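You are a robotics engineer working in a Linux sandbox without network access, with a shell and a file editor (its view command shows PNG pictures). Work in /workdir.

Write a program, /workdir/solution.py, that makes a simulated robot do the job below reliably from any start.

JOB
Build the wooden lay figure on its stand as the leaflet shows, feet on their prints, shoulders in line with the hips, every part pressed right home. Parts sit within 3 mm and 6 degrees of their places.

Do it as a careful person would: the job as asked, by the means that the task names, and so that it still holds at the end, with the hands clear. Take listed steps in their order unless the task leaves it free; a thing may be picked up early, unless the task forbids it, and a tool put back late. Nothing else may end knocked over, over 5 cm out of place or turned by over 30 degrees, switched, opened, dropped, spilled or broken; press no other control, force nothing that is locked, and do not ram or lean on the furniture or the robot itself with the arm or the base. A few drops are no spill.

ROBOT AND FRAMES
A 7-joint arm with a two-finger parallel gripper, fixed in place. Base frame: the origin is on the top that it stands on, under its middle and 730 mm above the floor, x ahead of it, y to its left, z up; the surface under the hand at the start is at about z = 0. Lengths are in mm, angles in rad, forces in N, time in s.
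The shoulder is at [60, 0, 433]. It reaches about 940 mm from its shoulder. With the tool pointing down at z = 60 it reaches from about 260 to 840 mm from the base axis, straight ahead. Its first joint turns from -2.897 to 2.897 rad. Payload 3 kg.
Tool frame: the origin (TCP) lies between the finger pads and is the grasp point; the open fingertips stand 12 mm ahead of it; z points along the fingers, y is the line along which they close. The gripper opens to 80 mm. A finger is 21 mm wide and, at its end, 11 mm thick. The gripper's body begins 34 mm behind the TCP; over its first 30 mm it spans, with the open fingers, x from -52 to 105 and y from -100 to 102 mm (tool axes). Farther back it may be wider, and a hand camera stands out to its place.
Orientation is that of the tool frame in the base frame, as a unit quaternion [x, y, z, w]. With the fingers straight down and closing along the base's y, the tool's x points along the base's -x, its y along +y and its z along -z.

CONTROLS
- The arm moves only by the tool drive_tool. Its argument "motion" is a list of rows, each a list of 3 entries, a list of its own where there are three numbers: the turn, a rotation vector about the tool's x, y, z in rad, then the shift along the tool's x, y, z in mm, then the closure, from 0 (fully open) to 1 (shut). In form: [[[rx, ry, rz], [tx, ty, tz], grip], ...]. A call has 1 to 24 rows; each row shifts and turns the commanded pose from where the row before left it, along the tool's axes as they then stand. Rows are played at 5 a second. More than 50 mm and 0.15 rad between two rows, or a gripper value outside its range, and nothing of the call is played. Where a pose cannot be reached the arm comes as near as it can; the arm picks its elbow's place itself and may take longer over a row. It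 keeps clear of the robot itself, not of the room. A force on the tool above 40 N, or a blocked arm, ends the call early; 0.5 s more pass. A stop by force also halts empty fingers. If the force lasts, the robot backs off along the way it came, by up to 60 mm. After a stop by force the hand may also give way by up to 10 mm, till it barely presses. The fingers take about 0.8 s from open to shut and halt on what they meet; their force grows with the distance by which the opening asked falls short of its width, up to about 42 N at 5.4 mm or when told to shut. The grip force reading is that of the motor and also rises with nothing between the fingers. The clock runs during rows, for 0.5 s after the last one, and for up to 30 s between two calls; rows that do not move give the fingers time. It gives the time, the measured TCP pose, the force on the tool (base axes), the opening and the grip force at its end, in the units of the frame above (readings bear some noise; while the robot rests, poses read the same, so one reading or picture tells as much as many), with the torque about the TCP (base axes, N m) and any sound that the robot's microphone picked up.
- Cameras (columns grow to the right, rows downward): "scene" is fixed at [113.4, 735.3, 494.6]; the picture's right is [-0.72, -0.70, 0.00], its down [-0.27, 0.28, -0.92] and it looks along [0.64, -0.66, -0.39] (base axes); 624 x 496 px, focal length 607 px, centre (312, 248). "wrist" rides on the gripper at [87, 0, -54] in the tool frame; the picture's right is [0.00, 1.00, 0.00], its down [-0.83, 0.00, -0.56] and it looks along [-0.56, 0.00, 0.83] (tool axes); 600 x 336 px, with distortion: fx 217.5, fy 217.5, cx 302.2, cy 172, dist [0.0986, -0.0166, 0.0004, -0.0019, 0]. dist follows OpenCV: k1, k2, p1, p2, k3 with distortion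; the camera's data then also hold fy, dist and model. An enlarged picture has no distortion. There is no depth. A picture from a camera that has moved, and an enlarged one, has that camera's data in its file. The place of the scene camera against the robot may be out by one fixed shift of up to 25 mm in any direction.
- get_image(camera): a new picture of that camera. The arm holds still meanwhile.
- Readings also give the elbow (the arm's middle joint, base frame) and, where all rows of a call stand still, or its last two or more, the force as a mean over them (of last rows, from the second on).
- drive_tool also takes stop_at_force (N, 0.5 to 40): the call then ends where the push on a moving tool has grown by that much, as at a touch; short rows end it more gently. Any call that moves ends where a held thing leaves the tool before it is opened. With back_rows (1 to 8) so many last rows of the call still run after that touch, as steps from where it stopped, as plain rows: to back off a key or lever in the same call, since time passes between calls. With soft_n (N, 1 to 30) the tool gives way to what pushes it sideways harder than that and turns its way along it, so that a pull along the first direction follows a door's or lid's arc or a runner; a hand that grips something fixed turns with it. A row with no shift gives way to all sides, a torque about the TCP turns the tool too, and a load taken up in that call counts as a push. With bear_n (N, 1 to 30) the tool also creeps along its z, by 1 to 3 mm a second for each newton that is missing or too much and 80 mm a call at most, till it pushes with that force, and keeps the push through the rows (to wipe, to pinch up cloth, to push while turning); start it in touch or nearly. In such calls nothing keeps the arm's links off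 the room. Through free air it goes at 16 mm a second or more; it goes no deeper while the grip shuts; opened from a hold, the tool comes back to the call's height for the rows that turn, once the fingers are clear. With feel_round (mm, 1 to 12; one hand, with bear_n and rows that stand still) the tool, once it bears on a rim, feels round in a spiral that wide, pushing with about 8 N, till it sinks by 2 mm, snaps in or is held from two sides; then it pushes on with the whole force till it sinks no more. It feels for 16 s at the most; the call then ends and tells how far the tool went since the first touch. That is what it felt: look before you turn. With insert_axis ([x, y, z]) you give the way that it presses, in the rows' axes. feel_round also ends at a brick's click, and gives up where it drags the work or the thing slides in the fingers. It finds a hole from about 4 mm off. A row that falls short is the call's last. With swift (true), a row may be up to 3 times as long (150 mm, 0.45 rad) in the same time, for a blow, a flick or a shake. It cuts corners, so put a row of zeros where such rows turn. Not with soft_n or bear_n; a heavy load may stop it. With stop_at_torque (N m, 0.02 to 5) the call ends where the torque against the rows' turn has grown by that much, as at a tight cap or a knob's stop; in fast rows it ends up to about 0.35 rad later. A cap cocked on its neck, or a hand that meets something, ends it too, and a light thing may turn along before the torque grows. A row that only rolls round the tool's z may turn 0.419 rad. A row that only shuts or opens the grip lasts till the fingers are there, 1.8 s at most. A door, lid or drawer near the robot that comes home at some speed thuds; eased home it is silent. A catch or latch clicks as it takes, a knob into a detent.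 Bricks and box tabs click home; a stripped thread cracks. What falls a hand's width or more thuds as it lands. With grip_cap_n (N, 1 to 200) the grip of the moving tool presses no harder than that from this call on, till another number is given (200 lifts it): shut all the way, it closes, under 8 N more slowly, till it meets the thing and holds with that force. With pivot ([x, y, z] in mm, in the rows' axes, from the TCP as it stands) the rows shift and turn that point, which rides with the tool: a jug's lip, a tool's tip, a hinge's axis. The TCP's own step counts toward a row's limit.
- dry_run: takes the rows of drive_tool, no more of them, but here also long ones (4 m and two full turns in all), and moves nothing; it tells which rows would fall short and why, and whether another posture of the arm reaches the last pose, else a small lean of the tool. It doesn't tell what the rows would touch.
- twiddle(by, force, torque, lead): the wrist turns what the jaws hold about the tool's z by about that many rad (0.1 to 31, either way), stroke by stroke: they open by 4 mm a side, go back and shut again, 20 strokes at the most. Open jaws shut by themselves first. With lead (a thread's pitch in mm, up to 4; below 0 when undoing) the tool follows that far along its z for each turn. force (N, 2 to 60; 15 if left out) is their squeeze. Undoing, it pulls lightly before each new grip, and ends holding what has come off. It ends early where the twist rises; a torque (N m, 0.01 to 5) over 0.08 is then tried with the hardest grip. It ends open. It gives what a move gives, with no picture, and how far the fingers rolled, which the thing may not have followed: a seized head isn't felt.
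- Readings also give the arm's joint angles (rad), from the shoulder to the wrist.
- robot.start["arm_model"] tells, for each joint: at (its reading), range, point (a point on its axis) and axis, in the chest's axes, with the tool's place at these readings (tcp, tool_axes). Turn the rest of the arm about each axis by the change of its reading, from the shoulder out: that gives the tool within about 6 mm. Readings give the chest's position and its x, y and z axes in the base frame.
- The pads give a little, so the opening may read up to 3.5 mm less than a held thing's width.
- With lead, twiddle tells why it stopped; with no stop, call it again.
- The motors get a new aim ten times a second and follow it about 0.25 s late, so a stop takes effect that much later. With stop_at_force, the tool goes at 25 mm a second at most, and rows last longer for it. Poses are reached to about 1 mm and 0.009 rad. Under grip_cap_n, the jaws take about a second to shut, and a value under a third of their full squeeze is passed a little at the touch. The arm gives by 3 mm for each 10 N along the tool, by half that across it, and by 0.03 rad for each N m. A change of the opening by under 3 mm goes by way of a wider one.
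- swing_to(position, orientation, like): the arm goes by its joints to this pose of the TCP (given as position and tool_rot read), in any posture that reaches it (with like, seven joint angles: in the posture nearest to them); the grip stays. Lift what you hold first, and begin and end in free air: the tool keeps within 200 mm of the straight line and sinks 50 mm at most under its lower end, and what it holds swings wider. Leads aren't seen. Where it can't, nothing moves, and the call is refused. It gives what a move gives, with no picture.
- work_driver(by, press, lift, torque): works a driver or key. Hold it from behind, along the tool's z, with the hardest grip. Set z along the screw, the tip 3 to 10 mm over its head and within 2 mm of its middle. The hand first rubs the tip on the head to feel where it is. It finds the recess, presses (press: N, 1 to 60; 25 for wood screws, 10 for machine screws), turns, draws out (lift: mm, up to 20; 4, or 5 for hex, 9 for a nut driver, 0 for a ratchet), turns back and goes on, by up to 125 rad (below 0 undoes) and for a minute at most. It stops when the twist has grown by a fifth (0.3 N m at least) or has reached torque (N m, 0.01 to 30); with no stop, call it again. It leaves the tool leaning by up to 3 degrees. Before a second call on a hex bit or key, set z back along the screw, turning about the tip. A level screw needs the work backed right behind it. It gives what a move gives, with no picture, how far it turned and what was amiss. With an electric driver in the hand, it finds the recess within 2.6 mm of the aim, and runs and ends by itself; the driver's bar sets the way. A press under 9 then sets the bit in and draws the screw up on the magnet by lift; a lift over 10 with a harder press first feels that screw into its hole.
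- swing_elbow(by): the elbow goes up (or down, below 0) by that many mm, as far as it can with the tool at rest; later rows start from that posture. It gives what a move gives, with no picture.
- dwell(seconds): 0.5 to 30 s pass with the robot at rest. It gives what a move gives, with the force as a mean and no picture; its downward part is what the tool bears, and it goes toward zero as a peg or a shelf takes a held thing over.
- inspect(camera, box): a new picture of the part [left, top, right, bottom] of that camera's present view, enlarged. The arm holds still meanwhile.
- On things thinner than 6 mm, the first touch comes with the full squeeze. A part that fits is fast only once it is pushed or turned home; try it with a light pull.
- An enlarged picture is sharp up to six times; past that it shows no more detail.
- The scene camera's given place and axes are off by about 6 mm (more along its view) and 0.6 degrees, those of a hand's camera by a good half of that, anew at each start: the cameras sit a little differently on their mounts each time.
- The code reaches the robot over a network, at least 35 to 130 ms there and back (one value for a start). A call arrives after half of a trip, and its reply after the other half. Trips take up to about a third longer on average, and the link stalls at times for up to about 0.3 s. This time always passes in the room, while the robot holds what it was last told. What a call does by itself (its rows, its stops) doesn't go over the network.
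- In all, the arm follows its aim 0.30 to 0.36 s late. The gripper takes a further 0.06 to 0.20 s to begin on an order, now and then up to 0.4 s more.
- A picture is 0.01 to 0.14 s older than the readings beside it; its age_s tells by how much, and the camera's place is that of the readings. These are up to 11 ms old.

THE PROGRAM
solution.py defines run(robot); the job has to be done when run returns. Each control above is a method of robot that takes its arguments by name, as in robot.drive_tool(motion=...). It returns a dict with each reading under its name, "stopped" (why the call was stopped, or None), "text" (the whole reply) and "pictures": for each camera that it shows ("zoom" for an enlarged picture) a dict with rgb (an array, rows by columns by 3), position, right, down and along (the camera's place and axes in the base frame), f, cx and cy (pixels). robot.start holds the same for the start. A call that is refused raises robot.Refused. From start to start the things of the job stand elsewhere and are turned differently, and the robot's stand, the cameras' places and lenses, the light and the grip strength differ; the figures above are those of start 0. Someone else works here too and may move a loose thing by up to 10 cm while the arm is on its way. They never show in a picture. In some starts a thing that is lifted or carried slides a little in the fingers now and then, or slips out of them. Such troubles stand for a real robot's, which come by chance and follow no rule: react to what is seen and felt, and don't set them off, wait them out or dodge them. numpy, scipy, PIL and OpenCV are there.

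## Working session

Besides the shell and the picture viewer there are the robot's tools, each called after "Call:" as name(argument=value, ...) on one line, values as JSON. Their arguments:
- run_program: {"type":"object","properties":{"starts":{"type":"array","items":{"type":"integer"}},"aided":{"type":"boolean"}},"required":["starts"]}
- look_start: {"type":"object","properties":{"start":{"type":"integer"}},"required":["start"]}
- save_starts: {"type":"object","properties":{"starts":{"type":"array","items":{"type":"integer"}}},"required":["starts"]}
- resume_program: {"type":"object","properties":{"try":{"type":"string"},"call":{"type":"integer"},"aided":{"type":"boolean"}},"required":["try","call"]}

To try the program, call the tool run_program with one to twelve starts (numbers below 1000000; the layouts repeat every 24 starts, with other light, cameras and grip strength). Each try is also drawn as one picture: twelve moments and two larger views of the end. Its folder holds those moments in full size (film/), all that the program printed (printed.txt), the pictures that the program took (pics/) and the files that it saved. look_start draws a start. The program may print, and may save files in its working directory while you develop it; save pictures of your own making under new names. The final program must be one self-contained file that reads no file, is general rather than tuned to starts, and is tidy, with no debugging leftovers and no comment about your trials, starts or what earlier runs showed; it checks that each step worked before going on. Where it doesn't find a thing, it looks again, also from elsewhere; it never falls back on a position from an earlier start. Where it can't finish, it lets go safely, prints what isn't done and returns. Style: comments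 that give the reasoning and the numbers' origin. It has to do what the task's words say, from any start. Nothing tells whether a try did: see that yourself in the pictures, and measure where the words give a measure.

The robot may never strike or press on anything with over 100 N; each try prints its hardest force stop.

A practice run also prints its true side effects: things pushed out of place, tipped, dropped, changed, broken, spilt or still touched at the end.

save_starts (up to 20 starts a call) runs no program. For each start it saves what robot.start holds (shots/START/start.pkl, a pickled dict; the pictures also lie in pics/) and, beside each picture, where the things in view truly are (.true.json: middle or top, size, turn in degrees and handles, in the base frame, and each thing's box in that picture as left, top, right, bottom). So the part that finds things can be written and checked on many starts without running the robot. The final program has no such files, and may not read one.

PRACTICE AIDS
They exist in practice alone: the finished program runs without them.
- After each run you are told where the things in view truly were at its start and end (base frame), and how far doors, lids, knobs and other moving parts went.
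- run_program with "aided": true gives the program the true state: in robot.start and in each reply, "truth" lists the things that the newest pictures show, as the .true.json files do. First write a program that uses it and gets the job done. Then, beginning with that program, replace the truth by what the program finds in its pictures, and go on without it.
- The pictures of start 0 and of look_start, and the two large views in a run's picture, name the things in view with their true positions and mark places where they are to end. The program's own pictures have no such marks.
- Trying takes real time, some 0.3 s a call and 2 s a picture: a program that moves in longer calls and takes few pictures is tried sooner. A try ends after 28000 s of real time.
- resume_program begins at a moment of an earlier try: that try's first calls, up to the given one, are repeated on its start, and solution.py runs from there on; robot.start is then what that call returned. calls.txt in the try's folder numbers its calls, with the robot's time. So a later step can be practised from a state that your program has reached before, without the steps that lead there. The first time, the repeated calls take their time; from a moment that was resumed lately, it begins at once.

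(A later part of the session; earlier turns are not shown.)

```bash
cd /workdir && ls && cat exp/e5.py && grep -v '^$' runs/010_start21/printed.txt | cut -c1-220 | head -150
```

```text
dev.py
exp
ml.py
mont.py
mount10.npy
mount9.npy
pics
runs
shots
solution.py
src
start0
t_arm.py
t_bias.py
t_cal.py
t_cal2.py
t_prof.py
t_rect.py
t_shape.py
v
MOUNT0=pose(Rotation.from_euler('ZYX',[90,0,-34.2],degrees=True).as_matrix(),[87,0,-54])
def fmt(m): return str(np.round(m[:3,3],2))+str(np.round(Rotation.from_matrix(m[:3,:3]).as_euler('ZYX',degrees=True),1))
def run(robot):
    b=Bot(robot); tr=b.truth; kin=Kin(robot.start); mount=[MOUNT0]
    st=find(tr,'stand')[0]; S=np.array(st['centre'])+[0,0,5]; ya=np.radians(st['yaw']-180); ya=(ya+np.pi)%(2*np.pi)-np.pi
    def snap(X,half,tag):
        p=b.zoom(X,half,tag)['pictures']['zoom']; U,_,V=np.linalg.svd(np.c_[p['right'],p['down'],p['along']])
        tool=b.pose.copy(); tool[:3,:3]=U@V@MOUNT0[:3,:3].T
        return View('wrist',p,tool@mount[0],tool,b.res['grip_width'])
    def shot(X,half,tag,yaw,dist,off,tilt,zmin):
        G=view(X,yaw,dist,off,tilt)
        while G[2,3]<zmin: dist+=5; G=view(X,yaw,dist,off,tilt)
        if jgo(b,kin,G):
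            b.go(G,say=False); return snap(X,half,tag)
    def lift(z):
        if b.cmd[2,3]<z: b.go(up(b.cmd,z-b.cmd[2,3]),say=False)
    try:
        V=[shot(S,45,'stand',ya+yaw,dist,off,tilt,160) for yaw,tilt,dist,off in [(0,0,200,.6),(-1.2,.4,180,.5),(0,-.4,200,.6),(1.2,0,200,.6),(3.14,0,200,.6),(3.14,.5,200,.6)]]
        sb=Body(PRINTS,shift(*S)@turn([0,0,ya])); fx=fit([sb],[v for v in V if v],[5,3,1.5,.8,.5],cameras={'wrist':[3,3,3,.01,.01,.01]}); mount[0]=MOUNT0@fx['wrist']
        print('stand',sb.support,fmt(sb.pose),fmt(mount[0])); np.save('mount.npy',mount[0])
        SP=shift(*sb.pose[:3,3])@turn([0,0,heading(sb.pose)])
        used=[]; top=40
        for name,dx,z in [('foot',14.4,0),('foot',-14.4,0),('shin',14.4,20),('shin',-14.4,20),('thigh',14.4,76),('thigh',-14.4,76),('pelvis',0,140),('waist',0,168),('chest',0,185),('neck',0,229)]:
            x=[x for x in find(tr,name) if x not in used][0]; used.append(x); H=HEIGHT[name]
            P=shift(*x['centre'][:2],x['foot_top_z'][0])@turn([0,0,np.radians(x['yaw']+180)])
            if name=='foot': P=P@shift(0,-9.5,0)
            print('==',name); b.grip=.6; safe=max(170,top+H+50)
            X=P[:3,3]+[0,0,H/2+5]; az=np.arctan2(X[1],X[0])
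            V=[shot(X,H/2+14,name,az+a,150,.85,0,safe) for a in (.5,-.5)]
            ob=Body(SHAPES[name],P,doubt=(2,2,1,.005,.005,.1)); fit([ob],[v for v in V if v],[3,1.5,.7]); print(fmt(ob.pose),ob.support)
            goal=SP@shift(dx,0,z); rel=0
            if name in('foot','pelvis','chest'):
                rel=(heading(ob.pose)-heading(goal)+np.pi)%(2*np.pi)-np.pi
                if name!='foot': rel=(rel+np.pi/2)%np.pi-np.pi/2
            # tool yaw at goal: ya+k
            k=min([0,np.pi/2,-np.pi/2,np.pi],key=lambda k:abs(k)*.7+abs(((ya+k+rel-az)+np.pi)%(2*np.pi)-np.pi))
            G=T(Rz(ya+k+rel)@DOWN,ob.pose[:3,3]+[0,0,H+12.7])
            jgo(b,kin,up(G,safe-G[2,3])); b.go(up(G,14),say=False,still=1); fine(b,up(G,14)); b.go(G,say=False,still=1); fine(b,G)
            b.go(G,grip=1,still=2); lift(safe)
            grasp=inv(G)@shift(*ob.pose[:3,3])@turn([0,0,heading(goal)+rel])
            Gp=goal@inv(grasp); jgo(b,kin,up(Gp,max(safe-Gp[2,3],40))); b.go(up(Gp,25),say=False,still=1)
            v=snap(apply(b.pose@grasp,[0,0,H/2-10]),H/2+22,name+' hover')
            hb=Body(SHAPES[name],grasp,doubt=(.2,.2,1,.02,.02,.1),held=True,about=shift(0,0,H+5)); fit([hb],[v],[2,1,.5]); print('in hand',fmt(inv(grasp)@hb.pose),hb.support)
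            if name not in('foot','pelvis','chest'): hb.pose=hb.pose@turn([0,0,-heading(inv(grasp)@hb.pose)])
            Gp=goal@inv(hb.pose)
            b.go(up(Gp,12),say=False,still=1,frm=b.pose); fine(b,up(Gp,12),3); b.say(Gp)
            for d in ((8,5,2,0,-1.5,-3,-5,-7) if z<30 or name=='pelvis' else (5,0,-3,-6)):
                b.go(up(Gp,d),say=False,still=2); b.say(Gp)
                if b.res['force'][2]>25: break
            b.go(up(b.pose,1.5),frm=b.pose,say=False,still=2) ; b.say(Gp)
            b.go(b.cmd,grip=.85,say=False); b.go(up(Gp,30),say=False,still=1); b.go(b.cmd,grip=0,say=False)
            v=snap(goal[:3,3]+[0,0,H/2],H/2+18,name+' done'); ob=Body(SHAPES[name],goal,doubt=(.3,.3,3,.02,.02,.1)); fit([ob],[v],[3,1.5,.7]); print('done',fmt(inv(goal)@ob.pose),ob.support)
            top=goal[2,3]+H+10; lift(max(170,top+50))
    finally: b.save(); print("\n"*2500)
t2.8 p [ 451.5 -308.4  163.7] err [ 0.8  0.3 -0.1] [3.4 2.9 1.4] F [0.1, 0.4, -0.3] M [0.0, 0.01, 0.0] w 80.3 0.1  
t6.3 p [ 465.5 -372.6  163.2] err [-0.5  0.4 -0.1] [-2.7  1.1  3.4] F [0.0, -0.2, 0.1] M [0.0, -0.02, 0.0] w 80.3 0.0  
t11.2 p [ 388.9 -246.8  161.3] err [-0.   0.1  0.6] [0.5 1.2 0.4] F [-0.5, 0.4, -1.1] M [-0.03, 0.01, 0.02] w 80.3 0.1  
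t16.8 p [ 442.8 -355.3  163.8] err [ 1.  1. -0.] [-2.  -0.4  2.6] F [1.2, -0.2, 0.2] M [0.01, 0.0, 0.04] w 80.3 0.1  
t24.3 p [ 510.7 -369.5  163.4] err [-0.6 -0.1 -0.4] [-1.8  0.8  5.6] F [0.0, -0.8, -0.3] M [0.0, -0.01, -0.02] w 80.3 0.1  
t28.7 p [ 460.8 -319.   162.4] err [-0.4  0.2 -0.4] [-1.4  1.7 -1.4] F [-0.2, 0.1, 0.5] M [0.05, -0.03, 0.05] w 80.3 0.1  
stand 0.8531100246074353 [ 480.9  -339.32   28.11][-45.3  -0.   -0.1] [ 86.63  -0.99 -49.46][ 90.5  -0.1 -34. ]
== foot
t36.5 p [ 368.9 -250.1  170.6] err [-1.1 -0.5  0.3] [0.  0.  2.2] F [0.3, 0.1, 0.1] M [-0.01, 0.0, 0.0] w 31.6 0.0  
t40.9 p [ 427.  -125.9  170.6] err [-1.   0.4  0.3] [-1.8  0.9 -4.1] F [-0.4, -0.8, 0.6] M [0.01, -0.01, 0.01] w 31.6 0.0  
[ 511.12 -241.34    7.09][-1.208e+02  0.000e+00 -1.000e-01] 0.7070187468850228
t44.8 p [ 509.8 -242.5  170.6] err [-1.3 -1.2  0.6] [2.5 1.4 2.4] F [0.3, -0.3, 0.3] M [-0.01, 0.0, 0.0] w 31.6 0.1  
t53.7 p [ 511.6 -240.7   40.6] err [0.5 0.6 0.8] [-2.5 -1.4  2.4] F [0.7, 1.0, 2.3] M [0.0, -0.02, 0.0] w 3.4 38.5  ['mean force: [0.02, 0.42, 1.99]']
t60.2 p [ 491.1 -349.1  170.3] err [0.1 0.5 0.3] [-1.4 -7.1 -4. ] F [-0.5, -0.3, -1.2] M [0.02, 0.06, 0.03] w 3.4 39.0  
in hand [-0.12  0.2  -0.74][-2.2  0.2  0.5] 0.5830862700380717
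t66.4 p [ 491.  -349.3   73.6] err [-0.1  0.2 12.1] [-3.3 -2.6 -5.6] F [-0.1, -0.1, 0.0] M [0.04, 0.03, 0.01] w 3.4 39.6  
t67.7 p [ 491.3 -349.    69.2] err [0.2 0.5 7.7] [-3.3 -2.6 -5.6] F [0.3, 0.4, 1.5] M [-0.02, -0.04, 0.01] w 3.4 39.4  ['mean force: [-0.04, 0.4, 0.07]']
t69.0 p [ 491.5 -348.7   66.2] err [0.4 0.8 4.7] [-3.3 -2.6 -5.6] F [-0.7, 0.0, 0.1] M [0.0, 0.01, -0.02] w 3.4 38.7  ['mean force: [0.44, 0.0, -0.07]']
t70.4 p [ 491.3 -348.9   64.3] err [0.2 0.6 2.8] [-3.3 -2.6 -5.6] F [-0.4, 0.3, 0.4] M [-0.02, 0.03, -0.01] w 3.4 39.1  ['mean force: [0.39, 0.06, 0.13]']
t71.7 p [ 491.4 -348.9   61.6] err [0.3 0.6 0.1] [-3.3 -2.6 -5.6] F [-0.3, 0.0, 1.1] M [-0.05, -0.02, -0.01] w 3.4 39.0  ['mean force: [-0.08, -0.19, 0.31]']
t73.0 p [ 491.1 -349.    60.5] err [-0.   0.5 -1. ] [-2.5 -4.5 -5.6] F [-2.0, 0.1, 1.7] M [0.08, 0.0, 0.0] w 3.4 38.9  ['mean force: [-0.28, -0.2, 1.38]', 'heard: snap']
t74.4 p [ 491.1 -349.1   60.5] err [-0.   0.4 -1. ] [-2.5 -4.5 -5.6] F [-1.0, 0.4, 5.1] M [0.06, 0.0, 0.04] w 3.4 39.1  ['mean force: [-1.79, 0.67, 4.97]']
t75.7 p [ 491.2 -349.1   60.5] err [ 0.1  0.4 -1. ] [-2.5 -4.5 -5.6] F [-3.2, 1.9, 9.8] M [0.09, 0.03, -0.04] w 3.4 38.4  ['mean force: [-3.36, 2.03, 10.28]']
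t77.0 p [ 491.3 -349.1   60.5] err [ 0.2  0.4 -1. ] [-3.3 -2.6 -5.6] F [-4.7, 0.1, 12.0] M [0.05, 0.06, 0.01] w 3.4 39.0  ['mean force: [-4.14, 0.45, 12.49]']
t78.4 p [ 491.3 -349.2   60.5] err [ 0.2  0.3 -1. ] [-3.3 -2.6 -5.6] F [-3.9, 2.5, 11.1] M [0.08, 0.03, -0.03] w 3.4 39.5  ['mean force: [-3.58, 2.2, 10.79]']
done [-0.15  0.01 -0.51][-0.1  0.  -0.1] 0.533672359744447
== foot
t86.4 p [ 449.3 -569.6  164.5] err [ 2.1 -0.6 -5.8] [ 4.  -0.6 -0.8] F [0.2, 0.4, -0.2] M [-0.03, 0.0, -0.01] w 31.4 0.1  
t90.6 p [ 547.2 -475.5  164.2] err [ 1.3 -0.5 -6.1] [2.8 0.4 0.6] F [0.9, -0.8, -0.2] M [0.0, 0.01, 0.01] w 31.4 0.2  
[ 581.7  -613.25    7.27][-9.3 -0.1 -0.1] 0.7793606719087444
t96.2 p [ 581.4 -612.4  163.7] err [-0.3  0.8 -6.3] [-1.8  2.2  0.7] F [-0.2, 0.4, 0.5] M [0.01, 0.02, -0.03] w 31.4 0.1  
t104.3 p [ 577.7 -606.9   95.8] err [-4.   6.3 55.8] [-10.4  -5.2   0.7] F [-0.4, -0.2, -1.0] M [0.0, -0.02, -0.02] w 0.0 30.7  ['mean force: [0.13, 0.09, 0.04]']
t110.5 p [ 463.2 -324.7  222.3] err [-7.6  4.4 52.3] [-13.5 -11.7   4. ] F [0.0, 0.0, 0.6] M [0.01, 0.0, 0.01] w 0.0 30.3  
in hand [ 0.05 -0.3   0.09][ 2.5 -0.1 -0.6] 0.14967300058379668
t116.9 p [ 470.8 -328.5   73.7] err [ 0.   0.6 13. ] [-0.7  0.2  8.1] F [0.4, -0.1, -0.2] M [-0.01, 0.0, -0.02] w 0.0 30.4  
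t118.2 p [ 470.8 -328.5   69.5] err [0.  0.6 8.8] [-0.7  0.2  8.1] F [0.7, -0.2, 0.3] M [0.02, 0.04, 0.0] w 0.0 29.8  ['mean force: [-0.12, -0.05, -0.16]']
t119.5 p [ 470.9 -328.4   66.7] err [0.1 0.7 6. ] [-0.7  0.2  8.1] F [-0.7, 0.1, 0.2] M [-0.05, 0.01, 0.02] w 0.0 30.8  ['mean force: [0.25, 0.12, -0.18]']
t121.0 p [ 471.7 -328.7   63.7] err [0.9 0.4 3. ] [-0.7  0.2  8.1] F [-0.2, 0.9, 0.3] M [0.02, 0.01, 0.04] w 0.0 30.4  ['mean force: [0.15, 0.23, 0.02]']
t122.4 p [ 471.8 -328.5   61.5] err [1.  0.6 0.8] [-0.7  0.2  8.1] F [-0.1, -0.3, -0.5] M [-0.01, 0.01, 0.0] w 0.0 30.1  ['mean force: [0.28, 0.19, 0.06]']
t123.7 p [ 470.7 -328.6   59.4] err [-0.1  0.5 -1.3] [-0.7  0.2  8.1] F [0.4, -0.4, -0.2] M [-0.01, -0.01, -0.01] w 0.0 30.3  ['mean force: [-0.24, -0.14, 0.11]']
t125.0 p [ 470.9 -327.7   58.3] err [ 0.1  1.4 -2.4] [-0.7  0.2  8.1] F [0.0, 0.4, 0.4] M [-0.01, 0.0, -0.02] w 0.0 29.9  ['mean force: [-0.09, 0.11, 0.0]']
t126.4 p [ 470.9 -327.6   56.2] err [ 0.1  1.5 -4.5] [-0.7  0.2  8.1] F [0.7, 0.0, 0.1] M [0.02, -0.02, 0.02] w 0.0 30.5  ['mean force: [-0.04, 0.21, -0.15]']
t127.7 p [ 471.9 -327.6   54.3] err [ 1.1  1.5 -6.4] [-0.7  0.2  8.1] F [-0.1, 0.1, 0.4] M [0.01, 0.03, 0.02] w 0.0 30.4  ['mean force: [-0.06, 0.05, 0.22]']
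t129.1 p [ 471.7 -327.7   55.3] err [ 0.9  1.4 -5.4] [-0.7  0.2  8.1] F [-0.2, -0.1, -0.7] M [0.03, 0.01, -0.02] w 0.0 30.6  ['mean force: [-0.11, 0.02, 0.16]']
done [ 0.    0.01 -3.05][3.7 0.  0.3] 0.1689142319042189
== shin
t137.3 p [ 479.3 -358.5  170.7] err [-0.4 -1.5 -1.1] [ 6.  -0.1 -5.3] F [-0.9, 0.4, -0.7] M [0.02, -0.03, -0.01] w 32.4 0.0  
t141.9 p [ 540.4 -257.7  172.9] err [-0.2 -2.1  1.1] [ 4.2 -4.7  0.6] F [-0.9, 0.0, 0.0] M [-0.04, 0.03, 0.01] w 32.4 0.1  
[ 602.5  -362.27    7.02][27.9 -0.1 -0.1] 0.8617644882651136
t145.0 p [ 602.4 -362.9  170.4] err [-0.1 -0.6  0.4] [ 1.1 -2.6 -0.5] F [-0.5, 0.1, -0.8] M [0.0, 0.04, 0.04] w 32.4 0.0  
t154.1 p [ 603.6 -362.2   77. ] err [1.1 0.1 1.3] [-0.3  4.5 -0.5] F [0.1, 0.1, 3.6] M [-0.04, 0.02, -0.01] w 3.4 38.7  ['mean force: [-0.28, -0.32, 2.54]']
t157.5 p [ 491.4 -348.3  168.7] err [ 0.4  1.3 -1.3] [-2.2  5.2 -0.5] F [-0.2, 0.3, -0.6] M [0.02, 0.01, 0.0] w 3.4 39.0  
in hand [-0.38 -0.13 -1.26][ 1.1  0.3 -0.2] 0.8056920172454136
t163.2 p [ 490.9 -350.2  129.3] err [-0.  -0.5 11.2] [ 5.3 -3.8 -0.5] F [-0.2, 0.7, -1.1] M [-0.03, -0.04, -0.01] w 3.4 38.9  
t164.6 p [ 491.1 -350.3  125.4] err [ 0.2 -0.6  7.3] [ 5.3 -3.8 -0.5] F [-0.2, -0.9, -0.1] M [-0.03, -0.01, -0.01] w 3.4 39.3  ['mean force: [-0.06, -0.14, -0.04]']
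t165.9 p [ 491.  -350.4  122.3] err [ 0.1 -0.7  4.2] [ 5.3 -3.8 -0.5] F [0.9, 0.0, -0.4] M [-0.03, 0.0, -0.02] w 3.4 38.5  ['mean force: [0.07, -0.1, 0.22]']
t167.2 p [ 491.2 -349.7  119.4] err [ 0.3 -0.   1.3] [ 2.7 -4.9 -0.5] F [1.2, -2.2, 0.3] M [-0.1, -0.01, 0.0] w 3.4 38.9  ['mean force: [-0.12, -1.12, 0.72]']
t168.6 p [ 491.6 -349.7  117. ] err [ 0.7 -0.  -1.1] [ 5.3 -3.8 -0.5] F [-0.4, 0.3, -0.4] M [-0.06, 0.0, 0.0] w 3.4 39.3  ['mean force: [-0.34, -0.95, 0.25]', 'heard: snap']
t169.9 p [ 491.6 -349.9  117. ] err [ 0.7 -0.2 -1.1] [ 5.3 -3.8 -0.5] F [-0.2, 0.9, 1.9] M [-0.02, 0.05, -0.01] w 3.4 39.3  ['mean force: [-0.38, -0.1, 2.31]']
t171.2 p [ 491.8 -349.8  117. ] err [ 0.9 -0.1 -1.1] [ 4.3 -1.2 -0.5] F [-1.6, -0.6, 6.0] M [-0.01, 0.05, 0.05] w 3.4 38.4  ['mean force: [-1.65, -0.13, 6.83]']
t172.6 p [ 492.2 -349.9  117.3] err [ 1.3 -0.2 -0.8] [ 4.3 -1.2 -0.5] F [-2.6, 0.6, 11.4] M [0.04, 0.13, 0.01] w 3.4 39.2  ['mean force: [-2.44, 0.81, 10.65]']
t173.9 p [ 492.6 -350.2  117.3] err [ 1.7 -0.5 -0.8] [ 3.5 -3.  -0.5] F [-3.2, 1.2, 14.7] M [0.02, 0.15, -0.02] w 3.4 38.3  ['mean force: [-3.21, 0.72, 13.65]']
t175.2 p [ 492.4 -350.2  117.3] err [ 1.5 -0.5 -0.8] [ 2.7 -4.9 -2.3] F [-2.7, 1.2, 11.8] M [0.02, 0.03, -0.03] w 3.4 39.0  ['mean force: [-2.2, 0.52, 11.0]']
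done [ 0.15  0.3  -0.06][-1.  -0.3 -0. ] 0.7568085372685139
== shin
t184.1 p [ 184.  -350.7  214.6] err [-2.9 -0.3 -6.7] [-0.7 -3.9  0.1] F [0.6, -0.9, 0.3] M [0.01, -0.02, -0.04] w 31.3 0.0  
t189.7 p [ 315.6 -237.6  214.7] err [-2.1  0.6 -6.6] [-0.3  2.8  6.6] F [0.5, -0.2, 0.2] M [-0.02, 0.0, -0.01] w 31.3 0.1  
[ 354.53 -414.97    7.02][-1.134e+02 -0.000e+00  1.000e-01] 0.8529438176412371
t193.6 p [ 354.3 -415.   213.5] err [-0.2 -0.  -6.6] [3.4 2.9 1.4] F [-0.2, 0.0, 0.1] M [0.04, 0.01, -0.03] w 31.3 0.1  
t202.7 p [ 354.7 -414.3   76.3] err [0.2 0.7 0.6] [ 0.8  1.8 -0.5] F [-0.4, 0.8, 0.4] M [0.03, 0.0, 0.0] w 3.5 38.8  ['mean force: [0.09, -0.11, 0.27]']
t206.4 p [ 470.8 -329.1  219.6] err [ 0.  -0.  -0.5] [ 0.8  1.8 -0.5] F [-0.6, 0.4, 0.4] M [0.0, -0.02, -0.01] w 3.5 39.4  
in hand [0.7  0.3  0.03][ 0.6 -0.6  0.2] 0.7580649842661209
t212.4 p [ 470.6 -328.8  129.2] err [-0.1  0.4 12.4] [ 4.6 -1.1 -0.5] F [-0.1, -0.8, -0.4] M [0.0, 0.0, -0.02] w 3.6 38.9  
t213.8 p [ 470.1 -328.5  124.8] err [-0.6  0.7  8. ] [ 4.6 -1.1 -0.5] F [-0.3, 0.8, -0.4] M [0.02, -0.03, 0.0] w 3.6 39.2  ['mean force: [0.32, -0.18, -0.01]']
t215.1 p [ 471.  -328.5  122.5] err [0.3 0.7 5.7] [ 4.6 -1.1 -0.5] F [-0.4, -0.1, -0.4] M [-0.02, -0.03, 0.03] w 3.6 39.2  ['mean force: [0.23, -0.09, -0.46]']
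t216.4 p [ 471.2 -328.5  119.3] err [0.5 0.7 2.5] [ 4.6 -1.1 -0.5] F [0.8, 0.5, 0.3] M [-0.03, 0.0, 0.0] w 3.6 39.2  ['mean force: [-0.06, -0.27, -0.1]']
t217.8 p [ 471.2 -328.6  117.2] err [0.5 0.6 0.4] [ 4.6 -1.1 -0.5] F [-0.2, 0.5, -0.1] M [-0.02, -0.02, -0.02] w 3.6 38.8  ['mean force: [-0.13, 0.16, -0.11]']
t219.1 p [ 471.2 -328.5  116.3] err [ 0.5  0.7 -0.5] [ 4.6 -1.1 -0.5] F [0.0, -0.4, -0.2] M [-0.04, 0.0, -0.02] w 3.6 39.6  ['mean force: [-0.15, 0.28, 0.22]']
t220.4 p [ 471.2 -328.5  114.1] err [ 0.5  0.7 -2.7] [ 4.6 -1.1 -0.5] F [1.2, 0.0, -0.6] M [-0.01, 0.01, 0.01] w 3.6 38.7  ['mean force: [-0.1, -0.14, 0.02]']
t221.8 p [ 471.4 -328.4  112. ] err [ 0.7  0.8 -4.8] [ 4.6 -1.1 -0.5] F [0.0, 0.2, -0.6] M [-0.01, 0.01, -0.02] w 3.6 39.0  ['mean force: [-0.11, -0.02, -0.04]']
t223.1 p [ 470.3 -328.3  110.2] err [-0.4  0.9 -6.6] [ 4.6 -1.1 -0.5] F [-0.6, 0.1, 0.0] M [0.02, -0.01, 0.01] w 3.6 39.3  ['mean force: [0.09, 0.01, 0.08]']
t224.4 p [ 470.4 -328.4  111.2] err [-0.3  0.8 -5.6] [ 4.6 -1.1 -0.5] F [0.0, 0.9, 0.1] M [0.0, -0.01, 0.03] w 3.6 38.9  ['mean force: [0.12, 0.26, 0.05]']
done [-0.05 -0.16 -2.12][-0.6  0.5 -0.1] 0.1472583726867746
== thigh
t233.3 p [ 421.9 -311.2  228.8] err [ 0.3 -0.1  0.2] [-4.1  3.9 -1.1] F [1.5, -0.3, 0.6] M [0.02, -0.03, -0.02] w 32.2 0.1  
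t238.2 p [ 501.7 -155.   227.9] err [ 0.9 -1.  -0.7] [ 1.9  3.5 -2.4] F [0.4, -0.2, -0.3] M [-0.02, 0.01, 0.03] w 32.2 0.0  
[ 605.13 -305.95    6.86][-34.7   0.1   0.1] 0.6939171942911678
t241.7 p [ 605.5 -305.9  227.2] err [ 0.4  0.1 -0.9] [-0.3  4.5 -0.5] F [-1.0, -0.5, 0.4] M [-0.02, -0.01, 0.0] w 32.2 0.1  
t250.8 p [ 606.7 -306.1   84.9] err [ 1.6 -0.1  1.3] [-2.6 -1.1 -0.5] F [0.0, -0.4, 1.9] M [-0.07, -0.01, 0.02] w 3.7 39.7  ['mean force: [0.22, -0.17, 1.62]']
t254.3 p [ 492.2 -349.2  228.8] err [1.2 0.4 0.7] [-2.2  5.2  4. ] F [-0.3, -0.3, -0.6] M [-0.01, 0.03, 0.03] w 3.7 38.5  
in hand [-1.76  0.24 -0.6 ][0.8 1.4 0.2] 0.5848178871667049
t260.1 p [ 490.5 -348.9  193.2] err [-0.5  0.6 11.8] [ 0.6  0.4 -3.2] F [0.0, -0.1, 0.1] M [-0.02, -0.01, -0.01] w 3.7 38.5  
t261.4 p [ 491.5 -349.2  185.9] err [0.5 0.3 4.5] [-0.2 -1.4 -1.3] F [0.3, 0.1, -0.1] M [-0.01, 0.02, -0.02] w 3.7 38.6  ['mean force: [-0.24, -0.24, 0.1]']
t262.8 p [ 490.7 -349.2  181.8] err [-0.3  0.3  0.4] [-0.2 -1.5 -3.1] F [0.2, 0.4, 2.2] M [0.02, 0.01, -0.04] w 3.7 38.4  ['mean force: [0.34, -0.09, 0.63]', 'heard: snap']
t264.1 p [ 491.4 -349.6  181. ] err [ 0.4 -0.1 -0.4] [-0.2 -1.5 -3.1] F [0.2, 0.8, 4.7] M [0.06, 0.04, -0.03] w 3.7 39.1  ['mean force: [-0.06, 0.41, 4.58]']
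t265.4 p [ 492.4 -350.7  181. ] err [ 1.4 -1.2 -0.4] [-1.7 -5.1 -1.3] F [-0.8, 0.2, 12.3] M [0.06, 0.07, 0.04] w 3.7 39.4  ['mean force: [-0.35, 0.72, 12.07]']
t266.8 p [ 492.  -350.3  181. ] err [ 1.  -0.8 -0.4] [-1.7 -5.1 -1.3] F [1.0, -0.5, 9.1] M [0.01, -0.03, -0.02] w 3.7 39.3  ['mean force: [0.75, -0.14, 8.16]']
done [-0.08  0.37  0.82][ 0.9 -0.8 -0.1] 0.7346649513958342
== thigh
no ik
no ik
[ 317. -362.    8.][115.   0.   0.] 0.0
t274.6 p [ 315.8 -358.8  287.3] err [-1.2  3.2 -4.8] [-5.5  2.3 -0.5] F [-0.5, -0.1, -0.1] M [-0.01, -0.03, -0.01] w 32.3 0.0  
t283.9 p [ 317.5 -361.8   84.6] err [ 0.5  0.2 -0.1] [ 1.1 -2.6 -0.5] F [1.0, 0.6, -1.6] M [-0.01, -0.01, 0.01] w 3.6 39.2  ['mean force: [0.14, -0.03, -0.03]']
t288.2 p [ 469.4 -330.   291.5] err [-1.4 -0.9 -0.6] [ 1.8 -0.8 -0.5] F [0.0, -0.1, 0.1] M [0.01, 0.01, -0.03] w 3.5 38.7  
in hand [-0.05  0.22 -0.41][-0.2 -0.   0.1] 0.6459658899933772
t294.4 p [ 470.5 -329.1  192.5] err [-0.3  0.1 11.3] [-3.2 -2.5 -3.1] F [0.0, -0.2, -0.3] M [-0.03, -0.01, -0.03] w 3.5 38.6  
t295.7 p [ 470.5 -329.2  184.9] err [-0.3 -0.   3.7] [-3.2 -2.5 -3.1] F [-0.7, 0.0, 0.3] M [-0.02, -0.01, -0.02] w 3.5 38.8  ['mean force: [0.15, 0.07, -0.33]']
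t297.0 p [ 470.5 -329.5  180.8] err [-0.3 -0.3 -0.4] [-3.2 -2.5 -3.1] F [0.2, -0.9, -0.3] M [0.01, -0.04, 0.0] w 3.5 38.8  ['mean force: [-0.14, -0.05, -0.37]']
t298.4 p [ 470.4 -329.3  177.8] err [-0.4 -0.1 -3.4] [-3.2 -2.5 -3.1] F [0.8, 0.4, 0.3] M [-0.01, 0.0, 0.02] w 3.5 38.9  ['mean force: [-0.02, -0.01, 0.0]']
t299.7 p [ 471.5 -329.4  174.6] err [ 0.7 -0.2 -6.6] [-3.2 -2.5 -3.1] F [0.0, -1.0, 0.3] M [0.01, -0.01, 0.02] w 3.5 38.4  ['mean force: [0.25, -0.13, 0.0]']
t301.0 p [ 471.7 -329.4  175.5] err [ 0.9 -0.2 -5.7] [-3.2 -2.5 -3.1] F [-0.1, 0.4, -0.4] M [-0.03, 0.0, 0.01] w 3.5 39.0  ['mean force: [0.11, 0.11, -0.03]']
done [-0.02 -0.05 -1.97][-0.2  0.  -0.1] 0.08297769363580076
== pelvis
t309.7 p [ 297.3 -390.   257.5] err [-1.6 -0.9  0.7] [ 2.2  1.8 -1.3] F [-0.1, 0.1, 0.2] M [-0.01, -0.02, 0.03] w 31.8 0.1  
t315.1 p [ 438.7 -213.   258. ] err [-3.   0.5  1.2] [5.  3.9 6.4] F [-0.3, -0.8, 0.5] M [-0.01, -0.04, 0.03] w 31.8 0.0  
[ 530.62 -432.52    7.1 ][-41.5   0.    0.1] 0.5696455483697225
t319.0 p [ 528.7 -432.5  255.2] err [-1.9  0.  -0.9] [7.  1.6 4.7] F [-0.1, -1.2, -0.3] M [0.01, 0.01, 0.02] w 31.8 0.0  
t328.4 p [ 530.7 -433.1   48.9] err [ 0.1 -0.6  1.1] [-2.8 -7.5  2.1] F [0.4, -1.4, -0.6] M [-0.02, -0.01, 0.02] w 3.0 38.6  ['mean force: [-0.06, 0.32, 0.17]']
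t332.3 p [ 478.8 -338.4  257.3] err [-2.1  0.9  1.2] [ 0.3 -4.5  4. ] F [-0.2, 0.8, 0.0] M [0.02, 0.02, 0.01] w 3.0 39.0  
in hand [-0.49  0.16 -0.65][0.7 0.8 0.2] 0.718261248742042
t338.1 p [ 481.4 -338.4  221.1] err [ 0.5  0.9 11.6] [ 2.5  4.2 -1.1] F [-0.2, -0.6, -0.1] M [-0.03, 0.02, 0.01] w 3.0 38.3  
t339.4 p [ 481.3 -338.7  217.1] err [0.4 0.6 7.6] [ 2.5  4.2 -1.1] F [-0.7, 0.1, -0.7] M [-0.01, 0.01, 0.03] w 3.0 38.8  ['mean force: [0.11, 0.09, -0.31]']
t340.7 p [ 481.5 -338.5  213.9] err [0.6 0.8 4.4] [ 2.5  4.2 -1.1] F [-0.5, -0.3, -0.5] M [-0.03, 0.0, 0.0] w 3.0 38.5  ['mean force: [-0.06, -0.1, -0.24]']
t342.1 p [ 480.7 -338.5  210.9] err [-0.2  0.8  1.4] [ 2.5  4.2 -1.1] F [0.4, 0.0, -0.7] M [-0.05, 0.0, -0.02] w 3.0 39.0  ['mean force: [0.37, -0.07, -0.14]']
t343.4 p [ 480.6 -338.6  210.1] err [-0.3  0.7  0.6] [ 2.5  4.2 -1.1] F [-0.4, -0.1, -1.3] M [0.02, 0.01, -0.01] w 3.0 39.1  ['mean force: [0.52, -0.16, -0.2]']
t344.8 p [ 482.  -338.8  209.1] err [ 1.1  0.5 -0.4] [ 2.6  4.2 -3. ] F [0.1, 0.5, 3.5] M [-0.02, -0.02, 0.02] w 3.0 38.5  ['mean force: [-0.42, 0.21, 2.89]']
t346.1 p [ 482.1 -339.2  209.1] err [ 1.2  0.1 -0.4] [ 1.8  2.3 -1.1] F [-0.3, 0.4, 4.1] M [0.03, -0.02, -0.03] w 3.0 39.6  ['mean force: [-0.67, 0.51, 5.1]']
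t347.4 p [ 482.4 -339.6  209. ] err [ 1.5 -0.3 -0.5] [-0.9  1.3 -1.1] F [-1.1, 1.5, 11.6] M [-0.01, -0.07, -0.03] w 3.0 39.2  ['mean force: [-0.96, 1.06, 10.59]']
t348.7 p [ 482.7 -340.1  209. ] err [ 1.8 -0.8 -0.5] [-3.5  0.2 -1.1] F [-0.6, 1.2, 16.4] M [-0.04, -0.04, -0.02] w 3.0 39.3  ['mean force: [-1.31, 1.43, 14.44]']
t350.1 p [ 481.8 -339.8  209. ] err [ 0.9 -0.5 -0.5] [-0.9  1.3 -1.1] F [-0.9, 1.0, 10.8] M [-0.01, -0.03, 0.02] w 3.0 38.7  ['mean force: [-0.85, 0.63, 11.38]']
done [-0.3   0.25 -0.68][-0.1 -1.3 -0. ] 0.7281851757685802
== waist
no ik
no ik
[ 407. -266.    8.][131.   0.   0.] 0.0
t358.1 p [ 405.3 -264.7  268.4] err [-1.7  1.3 -4.7] [3.4 2.9 4. ] F [0.7, -0.1, -0.1] M [0.0, 0.01, -0.04] w 31.8 0.0  
t367.7 p [ 408.2 -266.6   41.4] err [ 1.2 -0.6  3.7] [-9.9 12.7  4. ] F [15.5, -13.2, 27.8] M [-0.6, 2.98, 1.64] w 3.4 38.8  ['mean force: [16.37, -12.4, 27.9]']
t372.4 p [ 458.  -342.   264.2] err [-22.9  -2.7  -8.9] [ 20.4 -60.4 -50.6] F [0.8, 0.7, 0.5] M [-0.01, 0.0, 0.02] w 3.4 38.4  
in hand [-0.04  0.27 -0.08][-0.3  0.1  0.5] 0.13945197887600644
t378.2 p [ 480.6 -339.7  238.2] err [-0.3 -0.4 12.3] [3.1 1.  1.3] F [-0.3, -0.2, -1.2] M [0.01, 0.0, 0.0] w 3.4 38.8  
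t379.6 p [ 481.1 -338.5  231. ] err [0.2 0.8 5.1] [3.1 1.  1.3] F [0.5, 0.1, 0.2] M [-0.02, 0.02, 0.0] w 3.4 38.4  ['mean force: [0.21, -0.28, -0.05]']
t380.9 p [ 482.2 -340.6  229.3] err [ 1.3 -1.3  3.4] [ 0.5 -0.1 -6.8] F [0.1, -0.3, 6.3] M [0.02, 0.0, -0.02] w 3.4 39.6  ['mean force: [0.29, -0.2, 5.23]']
t382.2 p [ 483.2 -340.6  229. ] err [ 2.3 -1.3  3.1] [-2.1 -1.2 -6.8] F [-0.1, 0.5, 12.0] M [0.05, 0.08, 0.02] w 3.4 39.3  ['mean force: [0.25, 0.45, 11.78]']
t383.6 p [ 483.4 -341.5  228.5] err [ 2.5 -2.2  2.6] [-2.9 -3.  -6.8] F [0.3, 0.5, 16.1] M [0.07, 0.07, 0.01] w 3.4 38.5  ['mean force: [0.08, 0.07, 15.86]']
t384.9 p [ 482.9 -341.   228.6] err [ 2.  -1.7  2.7] [-2.9 -3.  -6.8] F [1.0, 0.6, 12.3] M [0.04, 0.07, -0.02] w 3.4 38.8  ['mean force: [0.1, -0.04, 12.16]']
done [-0.01  0.19  0.48][ 0.4  0.1 -1.1] 0.134285938775377
== chest
t394.7 p [ 361.  -412.8  310.3] err [-2.1  1.4 -7.3] [0.1 2.  2.4] F [0.3, -0.1, 0.7] M [0.01, -0.03, 0.02] w 32.2 0.1  
t400.1 p [ 518.6 -176.3  309.3] err [-2.6  2.1 -8.3] [1.  1.7 3.8] F [0.6, 0.0, 0.0] M [-0.01, 0.0, -0.02] w 32.2 0.0  
```

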